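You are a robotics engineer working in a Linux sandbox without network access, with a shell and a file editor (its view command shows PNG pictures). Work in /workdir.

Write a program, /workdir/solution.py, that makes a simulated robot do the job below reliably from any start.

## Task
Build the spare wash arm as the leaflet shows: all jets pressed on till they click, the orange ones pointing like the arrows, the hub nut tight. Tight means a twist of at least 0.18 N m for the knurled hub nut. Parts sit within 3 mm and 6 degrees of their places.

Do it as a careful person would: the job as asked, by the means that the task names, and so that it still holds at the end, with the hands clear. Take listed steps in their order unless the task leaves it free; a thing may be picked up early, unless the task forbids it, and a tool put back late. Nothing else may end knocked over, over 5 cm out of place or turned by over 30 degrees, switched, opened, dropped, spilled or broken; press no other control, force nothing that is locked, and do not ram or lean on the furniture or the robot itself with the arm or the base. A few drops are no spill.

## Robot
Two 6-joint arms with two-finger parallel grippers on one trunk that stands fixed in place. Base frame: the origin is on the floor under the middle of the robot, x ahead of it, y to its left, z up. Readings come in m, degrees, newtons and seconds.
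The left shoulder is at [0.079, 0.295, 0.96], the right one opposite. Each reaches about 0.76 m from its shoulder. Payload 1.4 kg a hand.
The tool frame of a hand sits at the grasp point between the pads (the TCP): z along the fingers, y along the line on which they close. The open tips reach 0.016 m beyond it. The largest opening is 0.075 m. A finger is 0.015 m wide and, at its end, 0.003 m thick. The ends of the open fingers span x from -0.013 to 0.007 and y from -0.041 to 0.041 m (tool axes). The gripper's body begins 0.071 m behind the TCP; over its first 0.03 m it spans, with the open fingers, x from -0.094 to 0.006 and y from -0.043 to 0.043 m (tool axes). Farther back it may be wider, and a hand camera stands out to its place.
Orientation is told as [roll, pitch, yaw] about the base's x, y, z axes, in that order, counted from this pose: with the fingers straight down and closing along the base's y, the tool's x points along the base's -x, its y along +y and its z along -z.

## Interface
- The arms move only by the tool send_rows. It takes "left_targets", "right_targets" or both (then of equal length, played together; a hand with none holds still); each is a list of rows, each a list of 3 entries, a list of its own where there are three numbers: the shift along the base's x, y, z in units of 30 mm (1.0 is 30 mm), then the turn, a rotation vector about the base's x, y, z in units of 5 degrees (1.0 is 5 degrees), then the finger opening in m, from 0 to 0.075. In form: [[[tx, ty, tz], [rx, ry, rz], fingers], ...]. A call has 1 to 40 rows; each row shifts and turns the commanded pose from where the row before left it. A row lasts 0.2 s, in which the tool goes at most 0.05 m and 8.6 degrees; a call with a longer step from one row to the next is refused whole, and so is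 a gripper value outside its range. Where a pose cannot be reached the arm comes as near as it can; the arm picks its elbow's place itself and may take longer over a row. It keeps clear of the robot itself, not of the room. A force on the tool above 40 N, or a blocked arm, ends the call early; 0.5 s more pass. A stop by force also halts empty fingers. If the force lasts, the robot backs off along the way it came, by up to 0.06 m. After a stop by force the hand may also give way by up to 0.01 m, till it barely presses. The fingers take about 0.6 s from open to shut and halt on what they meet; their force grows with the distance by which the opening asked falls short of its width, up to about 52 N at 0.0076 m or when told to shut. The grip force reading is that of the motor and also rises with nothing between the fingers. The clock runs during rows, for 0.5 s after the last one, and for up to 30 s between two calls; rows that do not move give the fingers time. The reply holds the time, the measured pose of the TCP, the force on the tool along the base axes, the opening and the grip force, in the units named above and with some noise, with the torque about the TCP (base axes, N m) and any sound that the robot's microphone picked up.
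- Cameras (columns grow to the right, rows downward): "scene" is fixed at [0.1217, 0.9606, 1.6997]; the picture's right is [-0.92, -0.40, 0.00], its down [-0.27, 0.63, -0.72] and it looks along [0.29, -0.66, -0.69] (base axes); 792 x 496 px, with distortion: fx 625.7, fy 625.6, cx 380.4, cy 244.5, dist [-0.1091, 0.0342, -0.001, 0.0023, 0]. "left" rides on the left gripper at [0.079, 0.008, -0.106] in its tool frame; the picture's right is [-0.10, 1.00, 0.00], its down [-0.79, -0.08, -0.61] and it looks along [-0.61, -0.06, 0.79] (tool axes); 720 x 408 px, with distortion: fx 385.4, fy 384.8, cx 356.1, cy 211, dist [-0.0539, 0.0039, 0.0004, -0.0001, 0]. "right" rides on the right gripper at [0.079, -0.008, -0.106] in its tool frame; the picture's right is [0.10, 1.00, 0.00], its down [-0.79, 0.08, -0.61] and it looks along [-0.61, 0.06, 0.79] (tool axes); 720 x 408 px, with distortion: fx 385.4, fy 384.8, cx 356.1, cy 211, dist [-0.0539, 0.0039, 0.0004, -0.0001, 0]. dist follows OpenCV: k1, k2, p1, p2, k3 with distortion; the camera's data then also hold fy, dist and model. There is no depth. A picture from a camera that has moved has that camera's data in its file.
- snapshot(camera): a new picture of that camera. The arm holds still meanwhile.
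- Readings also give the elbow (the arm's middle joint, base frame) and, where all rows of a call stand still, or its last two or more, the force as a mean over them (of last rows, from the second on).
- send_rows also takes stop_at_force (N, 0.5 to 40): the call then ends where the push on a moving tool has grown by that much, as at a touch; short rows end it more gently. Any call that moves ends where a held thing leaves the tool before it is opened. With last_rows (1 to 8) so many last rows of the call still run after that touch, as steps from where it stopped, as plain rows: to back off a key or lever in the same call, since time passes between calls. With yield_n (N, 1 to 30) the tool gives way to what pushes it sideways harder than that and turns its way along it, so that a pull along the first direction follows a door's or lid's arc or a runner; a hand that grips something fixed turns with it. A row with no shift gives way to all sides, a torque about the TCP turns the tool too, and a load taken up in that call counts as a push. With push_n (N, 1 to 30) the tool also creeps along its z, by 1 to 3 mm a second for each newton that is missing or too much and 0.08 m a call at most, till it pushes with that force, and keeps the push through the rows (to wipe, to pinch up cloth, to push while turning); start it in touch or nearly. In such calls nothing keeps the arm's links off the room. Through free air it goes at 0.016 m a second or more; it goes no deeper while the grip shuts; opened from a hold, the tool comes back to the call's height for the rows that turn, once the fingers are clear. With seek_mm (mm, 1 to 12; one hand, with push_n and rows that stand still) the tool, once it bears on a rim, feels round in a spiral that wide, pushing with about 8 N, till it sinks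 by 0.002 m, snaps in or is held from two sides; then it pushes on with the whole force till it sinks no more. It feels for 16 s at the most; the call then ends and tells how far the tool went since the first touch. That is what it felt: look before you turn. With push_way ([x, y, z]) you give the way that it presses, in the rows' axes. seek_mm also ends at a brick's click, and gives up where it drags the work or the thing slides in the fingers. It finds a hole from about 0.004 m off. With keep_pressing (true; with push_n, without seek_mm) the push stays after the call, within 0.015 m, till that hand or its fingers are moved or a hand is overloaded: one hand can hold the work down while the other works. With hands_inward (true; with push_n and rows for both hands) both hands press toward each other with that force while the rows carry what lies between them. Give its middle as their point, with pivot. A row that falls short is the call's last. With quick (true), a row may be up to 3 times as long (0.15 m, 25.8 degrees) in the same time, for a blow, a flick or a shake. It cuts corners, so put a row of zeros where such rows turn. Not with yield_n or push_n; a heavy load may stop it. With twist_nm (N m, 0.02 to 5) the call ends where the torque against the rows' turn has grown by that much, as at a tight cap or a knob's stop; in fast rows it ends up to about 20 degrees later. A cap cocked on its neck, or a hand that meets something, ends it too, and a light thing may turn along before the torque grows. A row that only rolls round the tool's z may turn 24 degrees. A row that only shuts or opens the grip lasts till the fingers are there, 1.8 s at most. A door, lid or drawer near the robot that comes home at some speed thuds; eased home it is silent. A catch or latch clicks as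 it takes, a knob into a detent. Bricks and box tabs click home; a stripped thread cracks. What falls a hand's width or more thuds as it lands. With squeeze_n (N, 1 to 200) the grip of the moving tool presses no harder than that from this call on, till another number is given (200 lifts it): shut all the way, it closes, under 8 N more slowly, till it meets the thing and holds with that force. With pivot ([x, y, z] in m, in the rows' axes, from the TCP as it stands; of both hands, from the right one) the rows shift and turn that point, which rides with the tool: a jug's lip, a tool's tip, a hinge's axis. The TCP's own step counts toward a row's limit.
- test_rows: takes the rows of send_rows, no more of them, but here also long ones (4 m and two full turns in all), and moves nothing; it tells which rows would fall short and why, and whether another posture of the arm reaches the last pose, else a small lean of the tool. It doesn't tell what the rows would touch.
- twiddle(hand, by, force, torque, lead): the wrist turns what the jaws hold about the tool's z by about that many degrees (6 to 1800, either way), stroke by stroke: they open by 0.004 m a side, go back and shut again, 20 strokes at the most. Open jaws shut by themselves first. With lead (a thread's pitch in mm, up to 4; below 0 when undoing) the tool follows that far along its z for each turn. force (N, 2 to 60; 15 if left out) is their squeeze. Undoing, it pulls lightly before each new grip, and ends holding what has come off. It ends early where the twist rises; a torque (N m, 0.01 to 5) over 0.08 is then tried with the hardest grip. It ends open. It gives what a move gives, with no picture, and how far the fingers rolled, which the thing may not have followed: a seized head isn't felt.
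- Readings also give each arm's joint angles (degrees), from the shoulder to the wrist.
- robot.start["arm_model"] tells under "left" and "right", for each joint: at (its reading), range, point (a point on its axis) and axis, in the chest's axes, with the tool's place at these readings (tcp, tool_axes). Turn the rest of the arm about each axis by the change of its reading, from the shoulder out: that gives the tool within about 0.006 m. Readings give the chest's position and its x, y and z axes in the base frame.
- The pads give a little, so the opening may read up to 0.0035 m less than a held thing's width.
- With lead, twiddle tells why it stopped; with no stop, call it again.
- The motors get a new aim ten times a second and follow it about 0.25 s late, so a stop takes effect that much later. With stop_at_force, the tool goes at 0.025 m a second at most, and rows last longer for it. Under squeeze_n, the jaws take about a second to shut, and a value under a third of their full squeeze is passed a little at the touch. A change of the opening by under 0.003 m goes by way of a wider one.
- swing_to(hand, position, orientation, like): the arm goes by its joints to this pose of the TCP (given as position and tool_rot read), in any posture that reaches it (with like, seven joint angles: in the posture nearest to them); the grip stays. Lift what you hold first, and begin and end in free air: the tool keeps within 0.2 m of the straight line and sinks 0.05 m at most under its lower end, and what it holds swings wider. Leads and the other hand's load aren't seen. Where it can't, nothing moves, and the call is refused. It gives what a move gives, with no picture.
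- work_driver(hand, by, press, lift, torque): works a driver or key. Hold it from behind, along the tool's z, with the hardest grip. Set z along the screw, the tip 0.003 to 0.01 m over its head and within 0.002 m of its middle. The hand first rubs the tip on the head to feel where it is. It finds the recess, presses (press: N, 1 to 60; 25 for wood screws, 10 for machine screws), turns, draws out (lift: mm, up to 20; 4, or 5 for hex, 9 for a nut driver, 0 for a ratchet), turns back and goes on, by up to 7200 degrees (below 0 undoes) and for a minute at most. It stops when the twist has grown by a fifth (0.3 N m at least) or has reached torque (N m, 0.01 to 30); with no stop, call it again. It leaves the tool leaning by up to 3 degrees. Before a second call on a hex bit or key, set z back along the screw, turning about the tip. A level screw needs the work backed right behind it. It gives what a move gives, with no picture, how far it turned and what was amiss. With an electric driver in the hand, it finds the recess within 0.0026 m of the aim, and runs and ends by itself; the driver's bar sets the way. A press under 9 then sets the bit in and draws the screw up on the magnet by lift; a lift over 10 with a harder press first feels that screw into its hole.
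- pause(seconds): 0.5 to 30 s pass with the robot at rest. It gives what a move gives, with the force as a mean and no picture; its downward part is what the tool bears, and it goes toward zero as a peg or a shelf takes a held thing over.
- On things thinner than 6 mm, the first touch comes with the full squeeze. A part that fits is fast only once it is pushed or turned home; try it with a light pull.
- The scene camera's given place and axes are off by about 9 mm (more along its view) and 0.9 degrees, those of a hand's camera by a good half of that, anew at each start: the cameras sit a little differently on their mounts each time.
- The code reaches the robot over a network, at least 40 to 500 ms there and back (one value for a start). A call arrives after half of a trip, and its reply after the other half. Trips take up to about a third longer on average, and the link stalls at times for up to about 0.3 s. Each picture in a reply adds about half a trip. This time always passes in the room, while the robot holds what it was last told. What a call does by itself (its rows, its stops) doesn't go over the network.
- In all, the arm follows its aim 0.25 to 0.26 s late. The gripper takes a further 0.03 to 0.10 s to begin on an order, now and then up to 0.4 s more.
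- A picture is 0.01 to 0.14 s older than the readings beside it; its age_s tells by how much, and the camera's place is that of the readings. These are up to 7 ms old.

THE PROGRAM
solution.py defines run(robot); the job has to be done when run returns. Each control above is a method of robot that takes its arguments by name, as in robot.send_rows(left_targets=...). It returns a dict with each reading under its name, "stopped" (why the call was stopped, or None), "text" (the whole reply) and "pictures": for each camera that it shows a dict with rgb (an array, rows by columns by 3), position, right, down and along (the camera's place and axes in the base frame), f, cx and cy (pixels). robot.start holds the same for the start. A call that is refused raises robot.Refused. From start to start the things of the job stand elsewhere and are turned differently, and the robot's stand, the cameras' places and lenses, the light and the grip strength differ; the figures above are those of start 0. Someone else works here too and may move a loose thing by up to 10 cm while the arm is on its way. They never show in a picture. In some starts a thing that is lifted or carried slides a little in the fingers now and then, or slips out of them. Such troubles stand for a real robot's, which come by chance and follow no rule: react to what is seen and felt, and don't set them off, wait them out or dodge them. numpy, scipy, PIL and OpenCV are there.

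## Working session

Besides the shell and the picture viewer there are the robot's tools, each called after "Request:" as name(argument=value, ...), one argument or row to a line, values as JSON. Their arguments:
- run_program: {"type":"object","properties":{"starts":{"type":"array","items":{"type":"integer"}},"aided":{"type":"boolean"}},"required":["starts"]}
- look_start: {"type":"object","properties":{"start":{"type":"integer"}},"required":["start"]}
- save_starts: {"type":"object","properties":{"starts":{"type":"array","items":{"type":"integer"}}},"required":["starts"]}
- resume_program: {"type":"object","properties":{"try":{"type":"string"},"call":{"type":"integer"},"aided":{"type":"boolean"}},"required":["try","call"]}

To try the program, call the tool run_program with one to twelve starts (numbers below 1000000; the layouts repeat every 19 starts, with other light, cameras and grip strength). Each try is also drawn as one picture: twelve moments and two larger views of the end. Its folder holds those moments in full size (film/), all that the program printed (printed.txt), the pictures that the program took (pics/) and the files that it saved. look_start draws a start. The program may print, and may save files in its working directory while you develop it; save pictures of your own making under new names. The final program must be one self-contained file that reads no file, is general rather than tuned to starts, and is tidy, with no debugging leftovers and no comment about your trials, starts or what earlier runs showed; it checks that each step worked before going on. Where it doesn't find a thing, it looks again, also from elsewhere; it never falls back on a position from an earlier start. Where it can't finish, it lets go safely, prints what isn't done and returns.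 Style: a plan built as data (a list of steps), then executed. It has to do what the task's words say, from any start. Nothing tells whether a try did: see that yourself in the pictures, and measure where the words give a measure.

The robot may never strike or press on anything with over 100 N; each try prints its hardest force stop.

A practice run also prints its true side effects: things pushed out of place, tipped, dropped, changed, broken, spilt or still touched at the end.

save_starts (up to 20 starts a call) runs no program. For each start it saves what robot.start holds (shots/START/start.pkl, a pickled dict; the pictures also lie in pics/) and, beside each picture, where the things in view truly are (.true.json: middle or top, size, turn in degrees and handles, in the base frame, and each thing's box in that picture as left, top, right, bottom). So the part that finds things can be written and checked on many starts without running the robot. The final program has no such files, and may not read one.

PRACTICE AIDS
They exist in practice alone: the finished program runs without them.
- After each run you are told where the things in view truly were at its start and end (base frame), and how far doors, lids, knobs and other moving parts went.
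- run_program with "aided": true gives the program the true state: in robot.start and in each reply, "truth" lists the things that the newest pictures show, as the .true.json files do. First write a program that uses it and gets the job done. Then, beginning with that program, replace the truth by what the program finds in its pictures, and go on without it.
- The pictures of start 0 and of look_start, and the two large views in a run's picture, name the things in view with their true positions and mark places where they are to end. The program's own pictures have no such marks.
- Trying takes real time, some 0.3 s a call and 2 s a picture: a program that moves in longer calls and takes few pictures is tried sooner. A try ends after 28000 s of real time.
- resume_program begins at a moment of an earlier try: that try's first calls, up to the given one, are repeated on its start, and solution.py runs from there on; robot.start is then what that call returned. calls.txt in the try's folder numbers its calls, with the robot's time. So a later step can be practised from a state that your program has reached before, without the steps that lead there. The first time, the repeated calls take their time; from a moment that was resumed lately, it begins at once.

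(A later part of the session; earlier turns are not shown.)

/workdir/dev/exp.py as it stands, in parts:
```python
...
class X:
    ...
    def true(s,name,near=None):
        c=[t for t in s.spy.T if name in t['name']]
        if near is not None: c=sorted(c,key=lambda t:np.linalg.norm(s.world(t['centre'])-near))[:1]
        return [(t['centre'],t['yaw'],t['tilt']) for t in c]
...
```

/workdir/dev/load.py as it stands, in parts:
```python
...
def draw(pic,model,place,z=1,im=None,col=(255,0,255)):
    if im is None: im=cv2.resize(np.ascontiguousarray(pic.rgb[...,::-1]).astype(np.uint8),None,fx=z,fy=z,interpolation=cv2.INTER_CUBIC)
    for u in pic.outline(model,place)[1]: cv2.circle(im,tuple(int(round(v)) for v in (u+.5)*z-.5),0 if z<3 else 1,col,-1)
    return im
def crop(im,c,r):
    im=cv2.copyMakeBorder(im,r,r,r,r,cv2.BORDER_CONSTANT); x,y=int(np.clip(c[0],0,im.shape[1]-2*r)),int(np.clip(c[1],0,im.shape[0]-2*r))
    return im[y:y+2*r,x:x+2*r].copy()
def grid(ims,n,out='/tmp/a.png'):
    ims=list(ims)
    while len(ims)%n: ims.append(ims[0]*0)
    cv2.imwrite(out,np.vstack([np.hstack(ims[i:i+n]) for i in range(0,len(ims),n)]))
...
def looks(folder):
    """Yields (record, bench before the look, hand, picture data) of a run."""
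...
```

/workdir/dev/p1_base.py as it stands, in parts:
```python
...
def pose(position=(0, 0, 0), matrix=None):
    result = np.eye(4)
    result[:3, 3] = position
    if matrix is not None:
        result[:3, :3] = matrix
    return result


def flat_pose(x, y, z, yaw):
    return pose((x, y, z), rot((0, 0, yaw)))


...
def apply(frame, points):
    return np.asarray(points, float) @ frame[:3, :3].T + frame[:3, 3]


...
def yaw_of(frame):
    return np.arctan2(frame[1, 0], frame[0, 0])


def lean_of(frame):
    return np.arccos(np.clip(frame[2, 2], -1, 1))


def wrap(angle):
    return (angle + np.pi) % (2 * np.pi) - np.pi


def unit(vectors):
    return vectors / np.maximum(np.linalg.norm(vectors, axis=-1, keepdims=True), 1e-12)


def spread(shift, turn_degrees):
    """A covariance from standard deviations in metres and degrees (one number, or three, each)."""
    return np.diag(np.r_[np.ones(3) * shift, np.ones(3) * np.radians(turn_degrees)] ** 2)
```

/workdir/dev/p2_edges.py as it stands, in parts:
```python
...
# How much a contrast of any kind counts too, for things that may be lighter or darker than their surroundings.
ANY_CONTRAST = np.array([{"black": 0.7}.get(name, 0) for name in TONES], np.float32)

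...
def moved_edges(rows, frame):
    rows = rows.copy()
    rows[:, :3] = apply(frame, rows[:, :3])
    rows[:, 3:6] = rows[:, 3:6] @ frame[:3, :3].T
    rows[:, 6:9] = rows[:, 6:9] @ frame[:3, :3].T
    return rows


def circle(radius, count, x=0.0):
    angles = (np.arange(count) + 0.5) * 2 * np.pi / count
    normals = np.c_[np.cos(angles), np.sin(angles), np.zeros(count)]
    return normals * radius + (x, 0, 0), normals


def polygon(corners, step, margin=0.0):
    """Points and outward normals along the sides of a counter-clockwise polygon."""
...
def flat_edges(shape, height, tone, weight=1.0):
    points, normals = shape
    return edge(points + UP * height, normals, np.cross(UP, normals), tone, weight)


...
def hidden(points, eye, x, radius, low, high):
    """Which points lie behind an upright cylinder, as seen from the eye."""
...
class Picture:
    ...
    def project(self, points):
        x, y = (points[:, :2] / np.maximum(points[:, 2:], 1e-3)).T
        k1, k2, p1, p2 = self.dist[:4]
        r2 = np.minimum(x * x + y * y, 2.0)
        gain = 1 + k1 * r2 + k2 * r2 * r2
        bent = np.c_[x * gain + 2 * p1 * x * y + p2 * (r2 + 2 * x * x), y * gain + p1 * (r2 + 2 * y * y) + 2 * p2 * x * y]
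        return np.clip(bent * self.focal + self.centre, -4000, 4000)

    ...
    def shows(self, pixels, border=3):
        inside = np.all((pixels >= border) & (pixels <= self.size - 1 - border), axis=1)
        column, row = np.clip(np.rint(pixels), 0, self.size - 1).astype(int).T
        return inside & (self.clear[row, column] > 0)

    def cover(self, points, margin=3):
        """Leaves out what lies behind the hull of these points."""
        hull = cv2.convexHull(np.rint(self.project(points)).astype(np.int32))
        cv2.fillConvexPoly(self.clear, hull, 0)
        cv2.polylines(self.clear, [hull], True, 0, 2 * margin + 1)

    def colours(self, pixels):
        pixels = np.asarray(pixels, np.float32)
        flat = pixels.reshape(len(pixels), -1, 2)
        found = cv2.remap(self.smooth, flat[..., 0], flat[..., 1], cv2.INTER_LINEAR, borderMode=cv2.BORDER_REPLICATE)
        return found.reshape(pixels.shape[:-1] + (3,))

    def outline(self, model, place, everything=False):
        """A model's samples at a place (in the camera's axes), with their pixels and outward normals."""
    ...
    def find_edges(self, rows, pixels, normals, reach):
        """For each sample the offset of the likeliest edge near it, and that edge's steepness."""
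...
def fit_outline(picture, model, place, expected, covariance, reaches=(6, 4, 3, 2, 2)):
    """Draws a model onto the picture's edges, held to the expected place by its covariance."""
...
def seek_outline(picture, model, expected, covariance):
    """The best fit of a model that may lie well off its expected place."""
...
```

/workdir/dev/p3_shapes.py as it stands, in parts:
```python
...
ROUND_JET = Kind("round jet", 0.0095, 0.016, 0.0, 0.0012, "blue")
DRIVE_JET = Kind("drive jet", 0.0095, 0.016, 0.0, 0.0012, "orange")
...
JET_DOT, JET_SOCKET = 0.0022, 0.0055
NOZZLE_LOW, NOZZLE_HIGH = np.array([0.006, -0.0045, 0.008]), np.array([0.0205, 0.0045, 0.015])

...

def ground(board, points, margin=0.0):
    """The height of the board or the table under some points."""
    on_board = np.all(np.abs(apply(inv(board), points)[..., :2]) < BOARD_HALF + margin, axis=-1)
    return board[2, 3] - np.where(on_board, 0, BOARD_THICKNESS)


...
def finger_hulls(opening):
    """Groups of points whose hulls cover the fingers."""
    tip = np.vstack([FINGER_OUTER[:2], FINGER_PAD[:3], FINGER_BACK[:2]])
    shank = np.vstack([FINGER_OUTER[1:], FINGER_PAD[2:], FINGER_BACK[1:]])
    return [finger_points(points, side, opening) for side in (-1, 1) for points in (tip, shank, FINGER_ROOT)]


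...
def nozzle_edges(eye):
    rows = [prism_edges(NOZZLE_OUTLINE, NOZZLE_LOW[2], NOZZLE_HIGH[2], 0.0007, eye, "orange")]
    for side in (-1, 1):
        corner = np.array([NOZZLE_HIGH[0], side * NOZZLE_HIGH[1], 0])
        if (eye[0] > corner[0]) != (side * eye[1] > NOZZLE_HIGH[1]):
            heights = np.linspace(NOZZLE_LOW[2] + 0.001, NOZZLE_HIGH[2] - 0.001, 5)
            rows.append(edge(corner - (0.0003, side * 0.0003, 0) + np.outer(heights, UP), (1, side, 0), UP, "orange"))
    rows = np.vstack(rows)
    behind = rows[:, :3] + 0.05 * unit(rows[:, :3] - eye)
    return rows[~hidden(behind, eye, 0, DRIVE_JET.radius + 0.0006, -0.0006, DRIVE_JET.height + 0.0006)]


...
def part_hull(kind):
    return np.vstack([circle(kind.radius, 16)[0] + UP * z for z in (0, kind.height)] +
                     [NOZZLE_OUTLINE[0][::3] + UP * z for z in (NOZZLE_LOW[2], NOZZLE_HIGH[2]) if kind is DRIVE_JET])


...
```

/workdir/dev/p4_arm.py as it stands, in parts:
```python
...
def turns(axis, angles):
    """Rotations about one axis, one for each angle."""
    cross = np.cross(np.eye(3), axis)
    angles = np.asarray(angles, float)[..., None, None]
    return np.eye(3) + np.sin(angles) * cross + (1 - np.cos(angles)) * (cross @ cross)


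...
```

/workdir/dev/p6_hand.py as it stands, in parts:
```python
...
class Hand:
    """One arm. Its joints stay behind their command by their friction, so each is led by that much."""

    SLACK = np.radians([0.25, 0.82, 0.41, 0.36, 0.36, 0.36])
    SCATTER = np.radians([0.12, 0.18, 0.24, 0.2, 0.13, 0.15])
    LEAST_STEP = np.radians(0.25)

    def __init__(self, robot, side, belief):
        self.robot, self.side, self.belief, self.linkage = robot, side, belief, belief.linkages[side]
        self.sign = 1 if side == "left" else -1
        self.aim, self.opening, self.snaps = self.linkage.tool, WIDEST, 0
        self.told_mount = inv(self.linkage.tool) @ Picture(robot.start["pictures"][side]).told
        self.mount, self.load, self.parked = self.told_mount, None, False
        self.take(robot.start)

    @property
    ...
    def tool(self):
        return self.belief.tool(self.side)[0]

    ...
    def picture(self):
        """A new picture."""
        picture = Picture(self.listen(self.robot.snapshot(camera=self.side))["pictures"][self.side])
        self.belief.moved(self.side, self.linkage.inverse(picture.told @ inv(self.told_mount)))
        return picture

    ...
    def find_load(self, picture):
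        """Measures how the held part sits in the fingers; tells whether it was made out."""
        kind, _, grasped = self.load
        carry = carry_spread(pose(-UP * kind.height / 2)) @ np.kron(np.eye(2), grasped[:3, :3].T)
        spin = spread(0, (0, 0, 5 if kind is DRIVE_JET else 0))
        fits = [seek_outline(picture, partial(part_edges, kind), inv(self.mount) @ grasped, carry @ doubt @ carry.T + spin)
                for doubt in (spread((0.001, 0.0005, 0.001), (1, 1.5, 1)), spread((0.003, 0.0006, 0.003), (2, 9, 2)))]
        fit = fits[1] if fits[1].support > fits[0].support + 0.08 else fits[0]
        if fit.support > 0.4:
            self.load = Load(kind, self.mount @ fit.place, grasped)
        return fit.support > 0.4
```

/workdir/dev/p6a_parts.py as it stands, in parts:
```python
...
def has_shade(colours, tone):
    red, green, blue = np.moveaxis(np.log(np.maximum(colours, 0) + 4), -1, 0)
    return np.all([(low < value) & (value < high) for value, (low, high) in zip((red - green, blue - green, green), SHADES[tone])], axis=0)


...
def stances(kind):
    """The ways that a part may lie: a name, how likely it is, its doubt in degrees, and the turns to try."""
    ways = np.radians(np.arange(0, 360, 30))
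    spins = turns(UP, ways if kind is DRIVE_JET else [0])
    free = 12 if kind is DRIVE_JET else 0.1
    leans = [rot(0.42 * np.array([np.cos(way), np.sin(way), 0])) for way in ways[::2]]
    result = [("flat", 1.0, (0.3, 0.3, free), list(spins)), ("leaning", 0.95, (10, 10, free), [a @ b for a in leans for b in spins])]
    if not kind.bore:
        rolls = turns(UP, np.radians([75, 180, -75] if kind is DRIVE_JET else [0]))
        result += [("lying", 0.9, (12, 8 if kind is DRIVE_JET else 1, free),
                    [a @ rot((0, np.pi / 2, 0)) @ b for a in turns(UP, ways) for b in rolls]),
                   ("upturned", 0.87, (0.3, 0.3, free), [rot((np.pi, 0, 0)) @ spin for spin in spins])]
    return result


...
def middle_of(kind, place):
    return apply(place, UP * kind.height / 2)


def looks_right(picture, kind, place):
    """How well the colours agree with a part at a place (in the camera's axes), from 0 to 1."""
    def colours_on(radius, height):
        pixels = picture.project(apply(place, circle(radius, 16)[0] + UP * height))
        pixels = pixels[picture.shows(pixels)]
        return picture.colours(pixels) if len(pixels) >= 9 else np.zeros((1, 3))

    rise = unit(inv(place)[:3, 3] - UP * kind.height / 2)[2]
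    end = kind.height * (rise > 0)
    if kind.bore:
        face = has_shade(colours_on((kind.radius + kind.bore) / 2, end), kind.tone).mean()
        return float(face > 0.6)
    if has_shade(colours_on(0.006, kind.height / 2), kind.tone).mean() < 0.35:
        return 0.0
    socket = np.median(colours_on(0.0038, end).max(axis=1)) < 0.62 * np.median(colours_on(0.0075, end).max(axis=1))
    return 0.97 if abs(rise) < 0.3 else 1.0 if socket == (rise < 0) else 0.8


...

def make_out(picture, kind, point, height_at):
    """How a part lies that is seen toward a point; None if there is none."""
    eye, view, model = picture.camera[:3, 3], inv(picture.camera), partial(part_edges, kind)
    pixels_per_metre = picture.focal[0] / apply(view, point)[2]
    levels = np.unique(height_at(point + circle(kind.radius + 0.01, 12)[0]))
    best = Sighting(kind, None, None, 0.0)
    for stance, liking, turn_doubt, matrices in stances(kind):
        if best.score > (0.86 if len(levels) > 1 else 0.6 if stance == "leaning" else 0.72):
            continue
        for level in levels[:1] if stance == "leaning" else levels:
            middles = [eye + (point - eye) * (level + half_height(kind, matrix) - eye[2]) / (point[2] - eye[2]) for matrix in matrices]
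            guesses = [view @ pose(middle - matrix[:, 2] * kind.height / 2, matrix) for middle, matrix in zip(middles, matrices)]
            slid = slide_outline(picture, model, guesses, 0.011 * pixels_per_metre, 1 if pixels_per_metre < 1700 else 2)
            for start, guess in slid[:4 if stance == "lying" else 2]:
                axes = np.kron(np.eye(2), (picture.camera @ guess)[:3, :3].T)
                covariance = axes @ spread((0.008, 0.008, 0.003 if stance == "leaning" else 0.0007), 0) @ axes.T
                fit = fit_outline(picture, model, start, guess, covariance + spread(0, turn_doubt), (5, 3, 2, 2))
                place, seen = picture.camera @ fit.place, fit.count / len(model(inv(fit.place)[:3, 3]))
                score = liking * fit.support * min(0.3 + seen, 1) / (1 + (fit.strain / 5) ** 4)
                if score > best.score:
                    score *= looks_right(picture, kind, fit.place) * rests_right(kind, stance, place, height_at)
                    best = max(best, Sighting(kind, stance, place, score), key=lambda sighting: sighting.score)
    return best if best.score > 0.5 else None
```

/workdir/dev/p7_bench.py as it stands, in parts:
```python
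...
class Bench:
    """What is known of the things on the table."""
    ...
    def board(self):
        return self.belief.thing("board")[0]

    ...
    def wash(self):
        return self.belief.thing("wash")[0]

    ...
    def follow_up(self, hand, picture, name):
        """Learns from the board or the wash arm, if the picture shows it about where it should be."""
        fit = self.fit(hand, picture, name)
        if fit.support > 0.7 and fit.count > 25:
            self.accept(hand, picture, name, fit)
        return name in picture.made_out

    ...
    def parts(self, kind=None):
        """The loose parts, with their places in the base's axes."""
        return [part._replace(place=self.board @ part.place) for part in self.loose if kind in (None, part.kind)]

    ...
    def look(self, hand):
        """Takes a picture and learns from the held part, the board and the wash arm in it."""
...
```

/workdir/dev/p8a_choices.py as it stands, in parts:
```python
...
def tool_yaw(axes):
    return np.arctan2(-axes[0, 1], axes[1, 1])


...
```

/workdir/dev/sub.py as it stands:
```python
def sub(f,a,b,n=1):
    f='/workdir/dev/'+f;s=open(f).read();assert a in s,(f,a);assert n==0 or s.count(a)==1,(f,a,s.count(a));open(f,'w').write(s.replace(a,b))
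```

View /tmp/a.png

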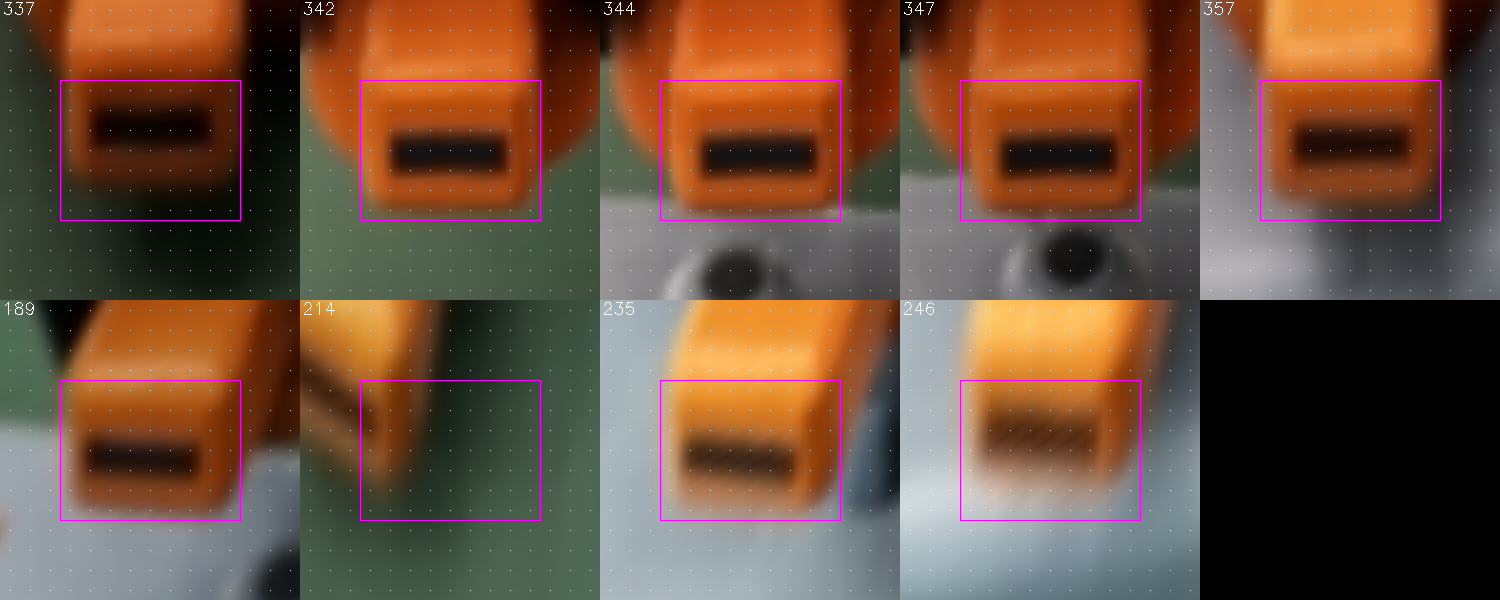

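```bash
cd /workdir/dev; python - <<'E'
exec(open('/workdir/dev/sub.py').read())
sub('p3_shapes.py','''    return rows[~hidden(behind, eye, 0, DRIVE_JET.radius + 0.0006, -0.0006, DRIVE_JET.height + 0.0006)]
''','''    rows = rows[~hidden(behind, eye, 0, DRIVE_JET.radius + 0.0006, -0.0006, DRIVE_JET.height + 0.0006)]
    return np.vstack([rows, SLOT_EDGES]) if unit(eye - SLOT[:3, 3])[0] > 0.4 else rows
''')
sub('p3_shapes.py','''

def ground(''','''SLOT = pose((NOZZLE_HIGH[0], 0, 0.0115), rot((0, np.pi / 2, 0)))
SLOT_EDGES = moved_edges(flat_edges(polygon(np.array([(1, -3), (1, 3), (-1, 3), (-1, -3)]) / 1000, 0.0005, 0.0003), 0, "dark"), SLOT)


def ground(''')
E
cat > bed.py <<'E'
exec(open('/workdir/dev/load.py').read())
import warnings
def true_wash(r):
    W=[t for t in r['truth'] if 'wash arm' in t['name']]
    return W and flat_pose(*W[0]['centre'][:2],0.748,np.radians(W[0]['yaw']))
def truths(r,kind): return [t for t in r['truth'] if kind.name in t['name']]
def centre(kind,place): return apply(place,(0.0055*(kind is DRIVE_JET),0,kind.height/2))
def cases(pattern,want,step=1):
    out=[]
    for d in sorted(glob.glob('/workdir/runs/'+pattern)):
        for r,get in list(looks(d)):
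            if want(r): out.append((d,r,get))
    return out[::step]
def held(r): return r['state']['hands'][r['side']=='right']['load'] is not None and 'watch' in r['caller']
def eval_held(C,show=False):
    E={}
    for d,r,get in C:
        b,h=get();p=b.look(h);k=h.load.kind;W=true_wash(r)
        if not len(W) or 'wash' not in p.made_out: continue
        est=inv(b.wash)@h.tool@h.load.place;c=centre(k,est)
        T=min(truths(r,k),key=lambda t:np.linalg.norm(apply(inv(W),t['centre'])-c),default=None)
        if not T: continue
        e=(inv(h.tool)@b.wash)[:3,:3]@(c-apply(inv(W),T['centre']));e=rot((0,0,-tool_yaw(h.tool)))@b.wash[:3,:3]@(c-apply(inv(W),T['centre']))*1e3
        yaw=np.degrees(wrap(yaw_of(est)+yaw_of(W)-np.radians(T['yaw']-90))) if k is DRIVE_JET else 0
        row=[*e,np.degrees(lean_of(est))-T['tilt'],yaw,'load' in p.made_out];E.setdefault(k.name,[]).append(row)
        if show and (np.hypot(*e[:2])>2 or abs(row[3])>3 or abs(yaw)>3.5 or not row[-1]): print('  ',d[-8:],r['n'],k.name,np.array(row),T['tilt'])
    for k,v in E.items(): v=np.array(v);print(f'{k:15s}',len(v),'mean',v.mean(0),'sd',v.std(0)[:5],'max',np.abs(v).max(0)[:5])
def eval_sight(C,show=False):
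    E={}
    for d,r,get in C:
        b,h=get();p=b.look(h);B=[t for t in r['truth'] if 'board' in t['name']]
        if not B or not b.parts(): continue
        B=flat_pose(*B[0]['centre'][:2],0.748,np.radians(B[0]['yaw']));q=min(b.parts(),key=lambda q:np.linalg.norm(q.place[:3,3]-apply(h.tool,UP*0.05)));k=q.kind
        s=make_out(p,k,middle_of(k,q.place),b.height_at)
        if not s: print('  none',d[-8:],r['n'],k.name);continue
        c=centre(k,inv(b.board)@s.place);T=min(truths(r,k),key=lambda t:np.linalg.norm(apply(inv(B),t['centre'])-c),default=None)
        if not T: continue
        e=rot((0,0,-tool_yaw(h.tool)))@b.board[:3,:3]@(c-apply(inv(B),T['centre']))*1e3
        yaw=np.degrees(wrap(yaw_of(inv(b.board)@s.place)+yaw_of(B)-np.radians(T['yaw']-90))) if k is DRIVE_JET else 0
        row=[*e,np.degrees(lean_of(s.place))-T['tilt'],yaw,s.score];E.setdefault(k.name,[]).append(row)
        if show and (np.linalg.norm(e)>3 or abs(row[3])>5 or abs(yaw)>3.5 or s.score<0.6): print('  ',d[-8:],r['n'],k.name,s.stance,np.array(row),T['tilt'])
    for k,v in E.items(): v=np.array(v);print(f'{k:15s}',len(v),'mean',v.mean(0),'sd',v.std(0),'max',np.abs(v).max(0)[:5])
def eval_wash(C):
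    S={'wash':[],'board':[]}
    old=Bench.fit
    def fit(s,h,p,n):
        f=old(s,h,p,n);f.count>25 and S[n].append(f.support);return f
    Bench.fit=fit
    for d,r,get in C: b,h=get();b.look(h)
    Bench.fit=old
    for n,v in S.items(): print(n,len(v),np.percentile(v,[0,2,10,25,50,90]))
def anyc(**k): ANY_CONTRAST[:]=[dict(black=0.7,**k).get(n,0) for n in TONES];print('==',k)
E
cat > t30.py <<'E'
exec(open('/workdir/dev/bed.py').read())
H=cases('018_*',held);S=cases('018_*',lambda r:'sight_again' in r['caller'])
for k in eval(sys.argv[1]):
    anyc(**k);eval_held(H,True);eval_sight(S,True);eval_wash((H+S)[::2])
E
python t30.py "[{}]" > /tmp/o1 & python t30.py "[dict(blue=0.4,orange=0.4,white=0.3,red=0.2,grey=0.2,green=0.2)]" > /tmp/o2; wait; cat /tmp/o1 /tmp/o2
```

```text
== {}
   _start11 293 drive jet [ 2.52 -0.58 -1.3   0.21  0.51  1.  ] 0
   _start11 295 drive jet [ 2.12  0.47 -0.7  -0.11  0.19  1.  ] 2
   _start11 298 drive jet [ 2.71  0.02 -1.17 -0.09  0.48  1.  ] 1
   _start11 305 drive jet [ 2.03  0.21 -0.86 -0.01  0.6   1.  ] 1
   _start11 308 drive jet [ 2.24  0.11 -1.57 -0.07  0.4   1.  ] 2
   _start11 505 hub seal [ 2.    0.42 -0.53  0.19  0.    1.  ] 0
   8_start4 40 round jet [ 0.37 -0.62 -1.82  4.02  0.    1.  ] 0
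   8_start4 58 round jet [ 0.49  0.3  -1.99  3.05  0.    1.  ] 1
   8_start4 60 round jet [ 0.88 -0.16 -2.07 -3.54  0.    1.  ] 4
   8_start4 63 round jet [ 1.22  0.07 -1.72 -4.37  0.    1.  ] 5
   8_start4 83 round jet [ 0.52  0.4  -1.31  4.91  0.    1.  ] 0
   8_start4 85 round jet [-0.49  0.15 -0.57 -4.63  0.    1.  ] 5
   8_start4 88 round jet [-0.08 -0.17 -1.18 -5.63  0.    1.  ] 6
   8_start4 111 round jet [-2.34  0.25  0.98  1.05  0.    1.  ] 1
   8_start4 113 round jet [-2.17  0.18  1.32 -0.95  0.    1.  ] 2
   8_start4 116 round jet [-2.2  -0.15  1.09 -2.48  0.    1.  ] 3
   8_start4 138 round jet [ 0.11 -0.72 -1.2   3.9   0.    1.  ] 0
   8_start4 140 round jet [-0.63  0.16 -0.47 -3.55  0.    1.  ] 4
   8_start4 143 round jet [-0.3   0.34 -0.49 -3.84  0.    1.  ] 4
   8_start4 149 round jet [-0.2   0.24 -0.29 -3.85  0.    1.  ] 4
   8_start4 152 round jet [-0.06 -0.45 -0.48 -3.61  0.    1.  ] 4
round jet       43 mean [-0.24  0.11 -0.55 -0.57  0.    1.  ] sd [0.91 0.37 0.78 2.18 0.  ] max [2.34 0.84 2.07 5.63 0.  ]
drive jet       31 mean [ 0.4   0.07 -0.87 -0.37  0.58  1.  ] sd [1.23 0.38 0.65 0.62 0.7 ] max [2.71 0.9  3.38 1.76 2.24]
slip ring       9 mean [ 0.86 -0.09 -0.3  -0.15  0.    1.  ] sd [0.57 0.51 0.32 0.42 0.  ] max [1.67 0.87 0.72 0.88 0.  ]
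bearing collar  6 mean [ 0.8  -0.14 -1.61 -0.18  0.    1.  ] sd [0.18 0.12 0.41 0.91 0.  ] max [1.03 0.29 2.12 1.16 0.  ]
hub seal        8 mean [ 1.18  0.27 -1.1  -0.11  0.    1.  ] sd [0.6  0.28 0.25 0.53 0.  ] max [2.   0.8  1.48 0.85 0.  ]
hub nut         3 mean [ 0.   -0.16 -0.05 -0.32  0.    1.  ] sd [0.2  0.16 0.16 0.58 0.  ] max [0.25 0.33 0.27 0.86 0.  ]
   8_start1 35 round jet lying [-0.82 -0.39  0.58 -0.28  0.    0.56] 90
   8_start1 41 round jet lying [-0.47 -0.61  0.6  -0.3   0.    0.56] 90
   8_start1 47 round jet lying [-0.54 -0.39  0.52 -0.12  0.    0.58] 90
   _start11 286 drive jet lying [   9.92    1.05   -1.33   96.66 -164.34    0.68] 0
   _start11 288 drive jet flat [  0.58   0.31  -0.66   0.14 -10.72   0.64] 0
  none _start11 412 slip ring
  none 8_start3 59 round jet
   8_start3 122 round jet flat [ 2.23  2.04 -0.83  0.01  0.    0.84] 0
   8_start3 151 drive jet flat [ -1.17  -0.85  -0.25   0.05 -10.42   0.67] 0
   8_start3 178 drive jet flat [ 1.57 -1.06 -0.85  0.11 10.75  0.57] 0
  none 8_start4 196 drive jet
   8_start4 212 drive jet flat [ 0.9  -0.65  0.02  0.02 13.01  0.7 ] 0
   8_start4 214 drive jet flat [ 0.6   0.8  -0.07  0.03 -6.37  0.61] 0
round jet       39 mean [-0.08 -0.14 -0.11  0.06  0.    0.81] sd [1.01 0.89 0.34 0.34 0.   0.09] max [2.23 2.9  0.83 1.31 0.  ]
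hub nut         6 mean [ 0.18 -0.54  0.53  0.08  0.    0.83] sd [0.48 0.32 0.43 0.04 0.   0.06] max [1.09 1.08 1.46 0.15 0.  ]
drive jet       19 mean [ 0.35  0.09 -0.34  5.13 -8.65  0.79] sd [ 2.44  0.67  0.34 21.58 37.09  0.12] max [  9.92   1.38   1.33  96.66 164.34]
bearing collar  6 mean [ 0.63 -0.44 -0.53  0.05  0.    0.78] sd [0.48 0.49 0.22 0.03 0.   0.02] max [1.18 0.97 0.82 0.1  0.  ]
slip ring       10 mean [ 0.36  0.3  -0.11  0.09  0.    0.84] sd [0.84 0.16 0.56 0.1  0.   0.07] max [1.43 0.54 1.23 0.21 0.  ]
hub seal        4 mean [ 1.49 -0.42 -0.48  0.1   0.    0.8 ] sd [0.07 0.32 0.17 0.04 0.   0.04] max [1.56 0.8  0.77 0.14 0.  ]
wash 85 [0.65 0.68 0.73 0.79 0.81 0.94]
board 94 [0.65 0.68 0.8  0.89 0.95 0.99]
== {'blue': 0.4, 'orange': 0.4, 'white': 0.3, 'red': 0.2, 'grey': 0.2, 'green': 0.2}
   _start11 293 drive jet [ 2.44 -0.46 -1.22  0.28  0.74  1.  ] 0
   _start11 295 drive jet [ 2.04  0.59 -0.59 -0.27  0.44  1.  ] 2
   _start11 298 drive jet [ 2.69  0.2  -1.03 -0.28  0.79  1.  ] 1
   _start11 305 drive jet [ 1.98  0.34 -0.78 -0.15  0.73  1.  ] 1
   _start11 308 drive jet [ 2.17  0.27 -1.45 -0.2   0.63  1.  ] 2
   _start11 505 hub seal [ 2.05  0.47 -0.51  0.21  0.    1.  ] 0
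   8_start4 40 round jet [ 0.19 -0.64 -1.55  3.87  0.    1.  ] 0
   8_start4 60 round jet [ 0.71 -0.14 -1.84 -3.67  0.    1.  ] 4
   8_start4 63 round jet [ 1.12  0.08 -1.57 -4.21  0.    1.  ] 5
   8_start4 83 round jet [ 0.42  0.41 -1.15  4.69  0.    1.  ] 0
   8_start4 85 round jet [-0.62  0.15 -0.43 -4.81  0.    1.  ] 5
   8_start4 88 round jet [-0.29 -0.16 -0.94 -5.33  0.    1.  ] 6
   8_start4 140 round jet [-0.65  0.2  -0.41 -3.77  0.    1.  ] 4
   8_start4 149 round jet [-0.16  0.32 -0.27 -3.45  0.    1.  ] 4
   8_start4 152 round jet [ 0.06 -0.4  -0.56 -3.04  0.    1.  ] 4
round jet       43 mean [-0.18  0.12 -0.62 -0.47  0.    1.  ] sd [0.89 0.36 0.71 1.96 0.  ] max [1.81 0.82 2.13 5.33 0.  ]
drive jet       32 mean [ 0.39  0.13 -0.72 -0.36  0.45  1.  ] sd [1.27 0.36 0.7  0.65 0.61] max [2.69 0.86 3.24 1.96 1.85]
slip ring       9 mean [ 0.9  -0.07 -0.25 -0.13  0.    1.  ] sd [0.51 0.49 0.32 0.39 0.  ] max [1.68 0.91 0.69 0.87 0.  ]
bearing collar  6 mean [ 0.84 -0.09 -1.56 -0.18  0.    1.  ] sd [0.19 0.13 0.41 0.91 0.  ] max [1.1  0.25 2.07 1.16 0.  ]
hub seal        8 mean [ 1.23  0.3  -1.08 -0.1   0.    1.  ] sd [0.61 0.29 0.27 0.5  0.  ] max [2.05 0.83 1.5  0.82 0.  ]
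hub nut         3 mean [ 0.04 -0.15 -0.04 -0.32  0.    1.  ] sd [0.2  0.16 0.17 0.58 0.  ] max [0.29 0.3  0.27 0.86 0.  ]
   _start11 286 drive jet lying [   9.98    0.93   -1.37   97.38 -165.04    0.69] 0
   _start11 288 drive jet flat [  0.42   0.29  -0.41   0.08 -10.79   0.69] 0
  none _start11 412 slip ring
  none 8_start3 59 round jet
   8_start3 151 drive jet flat [ -1.07  -0.88  -0.3    0.02 -10.31   0.75] 0
   8_start3 176 drive jet flat [ 0.1  -1.43 -0.47  0.08 10.4   0.63] 0
   8_start3 178 drive jet flat [ 1.64 -1.11 -0.81  0.11 11.33  0.62] 0
   8_start4 196 drive jet flat [-1.96 -0.16 -0.25  0.03 13.35  0.65] 0
   8_start4 212 drive jet flat [ 0.92 -0.86 -0.25  0.01 15.1   0.77] 0
   8_start4 214 drive jet flat [  0.82   1.18  -0.16   0.02 -11.39   0.64] 0
round jet       39 mean [-0.16 -0.14 -0.02  0.12  0.    0.83] sd [1.04 0.88 0.28 0.28 0.   0.07] max [2.01 2.88 0.7  1.02 0.  ]
hub nut         6 mean [ 0.2  -0.49  0.56  0.09  0.    0.83] sd [0.47 0.3  0.44 0.05 0.   0.06] max [1.1  1.03 1.52 0.16 0.  ]
drive jet       20 mean [ 0.3  -0.03 -0.48  4.91 -7.39  0.84] sd [ 2.4   0.76  0.29 21.21 36.84  0.13] max [  9.98   1.43   1.37  97.38 165.04]
bearing collar  6 mean [ 0.64 -0.41 -0.53  0.05  0.    0.78] sd [0.47 0.46 0.23 0.03 0.   0.02] max [1.18 0.96 0.85 0.1  0.  ]
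slip ring       10 mean [ 0.39  0.31 -0.04  0.09  0.    0.85] sd [0.8  0.19 0.45 0.1  0.   0.06] max [1.44 0.66 0.57 0.21 0.  ]
hub seal        4 mean [ 1.53 -0.38 -0.52  0.11  0.    0.79] sd [0.12 0.28 0.15 0.03 0.   0.04] max [1.65 0.72 0.74 0.14 0.  ]
wash 85 [0.72 0.75 0.78 0.82 0.85 0.94]
board 94 [0.65 0.71 0.85 0.89 0.95 0.99]
```

```bash
cd /workdir/dev; python - <<'E'
exec(open('/workdir/dev/sub.py').read())
sub('p2_edges.py','{"black": 0.7}.get(name, 0)','{"black": 0.7, "blue": 0.4, "orange": 0.4, "white": 0.3, "dark": 0, "yellow": 0}.get(name, 0.2)')
E
cat > t31.py <<'E'
exec(open('/workdir/dev/bed.py').read())
# drive jets seen from many sides: tune the nozzle
D=[]
for d,r,get in cases('018_*',lambda r:r['n']>5 and any(t['name']=='drive jet' for t in r['truth']) and ('sight_again' in r['caller'] or 'watch' in r['caller'])):
    b,h=get();p=b.look(h);B=[t for t in r['truth'] if 'board' in t['name']]
    if not B: continue
    B=b.board@inv(flat_pose(*B[0]['centre'][:2],0.748,np.radians(B[0]['yaw'])))
    for t in truths(r,DRIVE_JET):
        if t['tilt'] or t['centre'][2]>0.773 or h.load and h.load.kind is DRIVE_JET: continue
        pl=inv(p.camera)@B@flat_pose(*t['centre'],np.radians(t['yaw']-90))@pose((-0.0055,0,-0.008))
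        if pl[2,3]<0.27 and p.shows(p.project(apply(pl,part_hull(DRIVE_JET)))).all():
            f=seek_outline(p,partial(part_edges,DRIVE_JET),pl,spread((0.0015,0.0015,0.0005),(0.2,0.2,1)));D.append((p,f.place))
print(len(D),sum(unit(inv(pl)[:3,3])[0]>0.4 for p,pl in D))
def setp(v):
    global NOZZLE_OUTLINE,SLOT,SLOT_EDGES
    NOZZLE_LOW[:]=0.006,-v[0],v[1];NOZZLE_HIGH[:]=v[2],v[0],v[3]
    NOZZLE_OUTLINE = polygon([(NOZZLE_LOW[0], NOZZLE_LOW[1]), (NOZZLE_HIGH[0], NOZZLE_LOW[1]),(NOZZLE_HIGH[0], NOZZLE_HIGH[1]), (NOZZLE_LOW[0], NOZZLE_HIGH[1])], 0.001, margin=0.0007)
    SLOT = pose((v[4], 0, v[5]), rot((0, np.pi / 2, 0)))
    SLOT_EDGES = moved_edges(flat_edges(polygon(np.array([(1, -3), (1, 3), (-1, 3), (-1, -3)]) / 1000, 0.0005, 0.0003), 0, "dark"), SLOT)
def score(v):
    setp(v);return np.mean([fit_outline(p,partial(part_edges,DRIVE_JET),pl,pl,spread((0.001,0.001,0.0002),(0.1,0.1,1)),(3,2,2)).support for p,pl in D])
v=np.array([4.5,8,20.5,15,20.5,11.5])/1e3;s=score(v);print(s)
for it,st in enumerate((5,5,2.5,2.5)):
    for i in range(6):
        for sg in(1,-1):
            w=v.copy();w[i]+=sg*st*1e-4;t=score(w)
            if t>s: v,s=w,t;break
    print(v*1e3,s)
E
python t31.py; grep -h '"size"' -A4 ../shots/0/pics/*left*.true.json | head -0; python -c "
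import json,glob
for t in (lambda d:d if isinstance(d,list) else list(d.values())[0])(json.load(open(glob.glob('/workdir/shots/4/pics/*scene.true.json')[0]))): print(t)" | cut -c1-200 | head -12
```

```text
80 22
0.8973212937932867
[ 4.5  8.  20.  15.  20.  11.5] 0.9397540939117295
[ 4.5  8.  20.  15.  20.  11.5] 0.9397540939117295
[ 4.5   8.   19.75 15.25 20.   11.5 ] 0.9459374816739257
[ 4.5   8.   19.75 15.25 20.   11.5 ] 0.9459374816739257Traceback (most recent call last):
  File "<string>", line 3, in <module>
    for t in (lambda d:d if isinstance(d,list) else list(d.values())[0])(json.load(open(glob.glob('/workdir/shots/4/pics/*scene.true.json')[0]))): print(t)
             ~~~~~~~~~~~~~~~~~~~~~~~~~~~~~~~~~~~~~~~~~~~~~~~~~~~~~~~~~~~^^^^^^^^^^^^^^^^^^^^^^^^^^^^^^^^^^^^^^^^^^^^^^^^^^^^^^^^^^^^^^^^^^^^^^^^^
TypeError: 'float' object is not iterable
```

```bash
cd /workdir/dev; python - <<'E'
exec(open('/workdir/dev/sub.py').read())
sub('p3_shapes.py','np.array([0.0205, 0.0045, 0.015])','np.array([0.0198, 0.0045, 0.0151])')
sub('p3_shapes.py','SLOT = pose((NOZZLE_HIGH[0], 0, 0.0115)','SLOT = pose((0.02, 0, 0.0115)')
sub('p6a_parts.py','''    result = [("flat", 1.0, (0.3, 0.3, free), list(spins)), ("leaning", 0.95, (10, 10, free), [a @ b for a in leans for b in spins])]
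''','''    result = [("flat", 1.0, (0.3, 0.3, free), list(turns(UP, np.radians(np.arange(0, 360, 10))) if kind is DRIVE_JET else spins)),
              ("leaning", 0.95, (10, 10, free), [a @ b for a in leans for b in spins])]
''')
sub('p6a_parts.py','''def looks_right(picture, kind, place):
    """How well the colours agree with a part at a place (in the camera's axes), from 0 to 1."""
    def colours_on(radius, height):
        pixels = picture.project(apply(place, circle(radius, 16)[0] + UP * height))
        pixels = pixels[picture.shows(pixels)]
        return picture.colours(pixels) if len(pixels) >= 9 else np.zeros((1, 3))

    rise = unit(inv(place)[:3, 3] - UP * kind.height / 2)[2]
    end = kind.height * (rise > 0)
    if kind.bore:
        face = has_shade(colours_on((kind.radius + kind.bore) / 2, end), kind.tone).mean()
        return float(face > 0.6)
    if has_shade(colours_on(0.006, kind.height / 2), kind.tone).mean() < 0.35:
        return 0.0
    socket = np.median(colours_on(0.0038, end).max(axis=1)) < 0.62 * np.median(colours_on(0.0075, end).max(axis=1))
    return 0.97 if abs(rise) < 0.3 else 1.0 if socket == (rise < 0) else 0.8
''','''def colours_round(picture, place, radius, height, least=9):
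    """The colours on a circle round a part's axis; black if too little of it is in view."""
    pixels = picture.project(apply(place, circle(radius, 16)[0] + UP * height))
    pixels = pixels[picture.shows(pixels)]
    return picture.colours(pixels) if len(pixels) >= least else np.zeros((1, 3))


def ends_agree(picture, place):
    """Whether the end of a jet that shows is the one it is taken for; None if no end shows."""
    rise = unit(inv(place)[:3, 3] - UP * ROUND_JET.height / 2)[2]
    inner, outer = (np.median(colours_round(picture, place, radius, ROUND_JET.height * (rise > 0)).max(axis=1)) for radius in (0.0038, 0.0075))
    return None if abs(rise) < 0.3 or outer < 5 else bool(inner < 0.62 * outer) == bool(rise < 0)


def looks_right(picture, kind, place):
    """How well the colours agree with a part at a place (in the camera's axes), from 0 to 1."""
    if kind.bore:
        face = colours_round(picture, place, (kind.radius + kind.bore) / 2, kind.height * (inv(place)[2, 3] > 0))
        return float(has_shade(face, kind.tone).mean() > 0.6)
    if has_shade(colours_round(picture, place, 0.006, kind.height / 2), kind.tone).mean() < 0.35:
        return 0.0
    return {True: 1.0, None: 0.97, False: 0.8}[ends_agree(picture, place)]
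''')
sub('p6a_parts.py','''def make_out(picture, kind, point, height_at):
    """How a part lies that is seen toward a point; None if there is none."""''','''def make_out(picture, kind, point, height_at, before=None):
    """How a part lies that is seen toward a point; None if there is none. An earlier sighting of it is tried first."""''')
sub('p6a_parts.py','''    for stance, liking, turn_doubt, matrices in stances(kind):
''','''    as_before = [(stance, 1.05 * liking, doubt, [before.place[:3, :3]]) for stance, liking, doubt, _ in stances(kind)
                 if before and before.stance == stance]
    for stance, liking, turn_doubt, matrices in as_before + stances(kind):
''')
sub('p6a_parts.py','''        if best.score > (0.86 if len(levels) > 1 else 0.6 if stance == "leaning" else 0.72):''','''        if best.score > (0.86 if len(levels) > 1 or stance == "flat" else 0.6 if stance == "leaning" else 0.72):''')
sub('bed.py','middle_of(k,q.place),b.height_at)','middle_of(k,q.place),b.height_at,q)')
sub('bed.py','0.0055*(kind','0.0053*(kind')
sub('p6_hand.py','''        fits = [seek_outline(picture, partial(part_edges, kind), inv(self.mount) @ grasped, carry @ doubt @ carry.T + spin)
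                for doubt in (spread((0.001, 0.0005, 0.001), (1, 1.5, 1)), spread((0.003, 0.0006, 0.003), (2, 9, 2)))]
''','''        fits = [seek_outline(picture, partial(part_edges, kind), inv(self.mount) @ grasped, carry @ doubt @ carry.T + spin)
                for doubt in (self.HELD_FAST, self.HELD_LOOSELY)]
''')
sub('p6_hand.py','''    LEAST_STEP = np.radians(0.25)
''','''    LEAST_STEP = np.radians(0.25)
    HELD_FAST, HELD_LOOSELY = spread((0.001, 0.0005, 0.001), (1, 1.5, 1)), spread((0.003, 0.0006, 0.003), (2, 9, 2))
''')
sub('p7_bench.py','if fit.support > 0.7 and fit.count > 25:','if fit.support > (0.62 if fit.strain < 3 else 0.7) and fit.count > 25:')
E
cat > t30.py <<'E'
exec(open('/workdir/dev/bed.py').read())
H=cases('018_*',held);S=cases('018_*',lambda r:'sight_again' in r['caller'])
if sys.argv[1]=='s': eval_sight(S,True)
for k in eval(sys.argv[2]):
    print(k);Hand.HELD_FAST=spread(np.array(k[0])/1e3,k[1]);eval_held(H)
E
python t30.py s "[((1,.5,1),(.5,.5,.5))]" > /tmp/o1 & python t30.py h "[((.7,.5,.4),(.5,.4,.5)),((.4,.4,.2),(.3,.25,.3))]" > /tmp/o2; wait; cat /tmp/o1 /tmp/o2
```

```text
  none _start11 412 slip ring
  none 8_start3 59 round jet
round jet       39 mean [-0.17 -0.15  0.   -0.04  0.    0.87] sd [1.04 0.87 0.31 0.3  0.   0.09] max [2.02 2.86 0.72 0.93 0.  ]
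hub nut         6 mean [ 0.19 -0.52  0.59  0.11  0.    0.87] sd [0.41 0.32 0.42 0.06 0.   0.06] max [0.94 1.04 1.48 0.2  0.  ]
drive jet       20 mean [-0.52  0.09 -0.09  0.05 -0.14  0.98] sd [1.   0.58 0.2  0.03 0.34 0.03] max [2.6  1.32 0.6  0.11 0.8 ]
bearing collar  6 mean [ 0.64 -0.41 -0.52  0.06  0.    0.82] sd [0.47 0.45 0.22 0.04 0.   0.02] max [1.17 0.96 0.83 0.12 0.  ]
slip ring       10 mean [ 0.41  0.3  -0.04  0.14  0.    0.9 ] sd [0.8  0.19 0.46 0.15 0.   0.06] max [1.48 0.64 0.6  0.35 0.  ]
hub seal        4 mean [ 1.55 -0.37 -0.49  0.17  0.    0.83] sd [0.17 0.28 0.16 0.07 0.   0.04] max [1.72 0.7  0.73 0.28 0.  ]
((1, 0.5, 1), (0.5, 0.5, 0.5))
round jet       43 mean [-0.16  0.12 -0.64 -0.49  0.    1.  ] sd [0.89 0.36 0.7  1.92 0.  ] max [1.81 0.81 2.14 5.33 0.  ]
drive jet       32 mean [ 0.04  0.11 -0.43 -0.12  0.47  1.  ] sd [1.24 0.36 0.51 0.42 0.59] max [2.19 0.86 1.27 0.94 1.85]
slip ring       9 mean [ 0.75 -0.06 -0.12 -0.01  0.    1.  ] sd [0.5  0.5  0.34 0.43 0.  ] max [1.53 0.91 0.56 0.72 0.  ]
bearing collar  6 mean [ 0.74 -0.11 -1.38  0.18  0.    1.  ] sd [0.41 0.14 0.62 0.73 0.  ] max [1.58 0.26 2.43 1.63 0.  ]
hub seal        8 mean [ 1.32  0.3  -1.2  -0.09  0.    1.  ] sd [0.51 0.29 0.3  0.32 0.  ] max [2.01 0.81 1.51 0.59 0.  ]
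hub nut         3 mean [-0.15 -0.12  0.19 -0.16  0.    1.  ] sd [0.18 0.13 0.17 0.09 0.  ] max [0.34 0.24 0.33 0.28 0.  ]
((0.7, 0.5, 0.4), (0.5, 0.4, 0.5))
round jet       43 mean [-0.21  0.11 -0.57 -0.51  0.    1.  ] sd [0.9  0.36 0.75 2.02 0.  ] max [1.81 0.82 2.15 5.38 0.  ]
drive jet       32 mean [ 0.07  0.1  -0.49 -0.14  0.43  1.  ] sd [1.08 0.36 0.46 0.43 0.61] max [1.88 0.86 1.5  0.92 1.87]
slip ring       9 mean [ 0.92 -0.06 -0.37  0.02  0.    1.  ] sd [0.46 0.51 0.29 0.42 0.  ] max [1.71 0.92 0.84 0.74 0.  ]
bearing collar  6 mean [ 0.77 -0.11 -1.41  0.19  0.    1.  ] sd [0.4  0.13 0.59 0.71 0.  ] max [1.58 0.26 2.44 1.65 0.  ]
hub seal        8 mean [ 1.29  0.29 -1.19 -0.19  0.    1.  ] sd [0.77 0.29 0.45 0.36 0.  ] max [3.01 0.85 2.03 0.68 0.  ]
hub nut         3 mean [ 0.14 -0.14 -0.19  0.04  0.    1.  ] sd [0.12 0.15 0.1  0.51 0.  ] max [0.31 0.29 0.28 0.69 0.  ]
((0.4, 0.4, 0.2), (0.3, 0.25, 0.3))
round jet       43 mean [-0.43  0.11 -0.38 -0.41  0.    1.  ] sd [0.88 0.36 0.71 2.06 0.  ] max [1.85 0.81 1.85 5.34 0.  ]
drive jet       32 mean [ 0.06  0.1  -0.49 -0.1   0.42  1.  ] sd [1.05 0.36 0.46 0.44 0.6 ] max [1.79 0.85 1.4  0.88 1.83]
slip ring       9 mean [ 1.03 -0.04 -0.42  0.27  0.    1.  ] sd [0.42 0.5  0.36 0.3  0.  ] max [1.78 0.92 0.96 0.72 0.  ]
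bearing collar  6 mean [ 0.78 -0.12 -1.45  0.24  0.    1.  ] sd [0.39 0.13 0.57 0.67 0.  ] max [1.58 0.28 2.44 1.65 0.  ]
hub seal        8 mean [ 1.19  0.29 -1.14 -0.19  0.    1.  ] sd [0.81 0.29 0.47 0.35 0.  ] max [3.05 0.86 2.05 0.68 0.  ]
hub nut         3 mean [ 0.02 -0.12 -0.02 -0.14  0.    1.  ] sd [0.24 0.14 0.2  0.54 0.  ] max [0.31 0.25 0.24 0.62 0.  ]
```

```bash
cd /workdir/dev; cat > t32.py <<'E'
exec(open('/workdir/dev/bed.py').read())
ims=[]
for d,r,get in cases('018_*',lambda r:held(r) and r['state']['hands'][r['side']=='right']['load'][1][0][1]=='round jet',3):
    b,h=get();Hand.HELD_FAST=Hand.HELD_LOOSELY=spread((.001,.0005,.001),.3);p=b.look(h);k=h.load.kind;pl=inv(h.mount)@h.load.place;p.clear[:]=1
    for hull in finger_hulls(h.width): p.cover(apply(inv(h.mount), hull))
    rows,px,n=p.outline(partial(part_edges,k),pl);off,st=p.find_edges(rows,px,n,2)
    dot=rows[:,9]==TONE_NAMES.index('dark');top=(rows[:,2]>0.008)&~dot;foot=rows[:,2]<0.008
    f=fit_outline(p,partial(part_edges,k),pl,pl,spread(1e-5,.01))
    print(d[-7:],r['n'],round(f.support,2),'foot',off[foot].mean().round(2),'top',off[top].mean().round(2),'dot',dot.any() and (off[dot].mean().round(2),(2*off[dot]*n[dot,1]).mean().round(2)),gap(h.load.grasped,h.load.place)[:3]*1e3)
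    z=7;p.rgb=255*(p.rgb/255)**0.6
    im=draw(p,partial(part_edges,k),pl,z);ims.append(crop(im,p.project(middle_of(k,pl)[None])[0]*z,250))
grid(ims[-8:],4)
E
python t32.py
```

```text
start11 79 0.73 foot -0.03 top -0.06 dot (np.float64(-0.78), np.float64(1.41)) [ 1.07 -0.14  1.29]
start11 92 0.72 foot 0.02 top 0.08 dot (np.float64(-0.48), np.float64(1.82)) [ 0.94 -0.11  1.46]
start11 119 0.74 foot -0.05 top -0.06 dot (np.float64(-0.64), np.float64(2.18)) [0.49 0.07 0.21]
start11 145 0.96 foot 0.01 top 0.03 dot False [-0.1   0.05  0.18]
start11 158 0.97 foot 0.01 top 0.04 dot False [-0.1   0.08  0.18]
start11 190 0.69 foot -0.14 top -0.24 dot (np.float64(-1.54), np.float64(0.92)) [ 0.92  0.47 -0.  ]
_start3 41 0.65 foot 0.12 top 0.17 dot (np.float64(-0.76), np.float64(2.06)) [ 0.29 -0.    1.13]
_start3 78 0.73 foot 0.1 top 0.25 dot (np.float64(-0.85), np.float64(1.4)) [ 0.32 -0.04  1.26]
_start3 104 0.67 foot -0.17 top -0.37 dot (np.float64(-0.71), np.float64(2.16)) [0.82 0.95 0.62]
_start3 134 0.7 foot -0.06 top -0.19 dot (np.float64(-1.11), np.float64(1.47)) [ 0.31 -0.06 -0.08]
_start4 60 0.84 foot 0.07 top 0.05 dot (np.float64(-0.32), np.float64(1.57)) [ 0.84 -0.11  0.94]
_start4 85 0.77 foot 0.09 top 0.13 dot (np.float64(-0.44), np.float64(2.1)) [ 0.4  -0.13  1.05]
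_start4 113 0.78 foot -0.02 top 0.01 dot (np.float64(-0.3), np.float64(2.33)) [ 0.4  -0.3   0.57]
_start4 140 0.73 foot 0.07 top 0.12 dot (np.float64(-0.6), np.float64(2.19)) [0.91 0.55 1.56]
_start4 152 0.73 foot 0.08 top 0.11 dot (np.float64(-0.46), np.float64(2.29)) [0.92 0.56 1.55]
```

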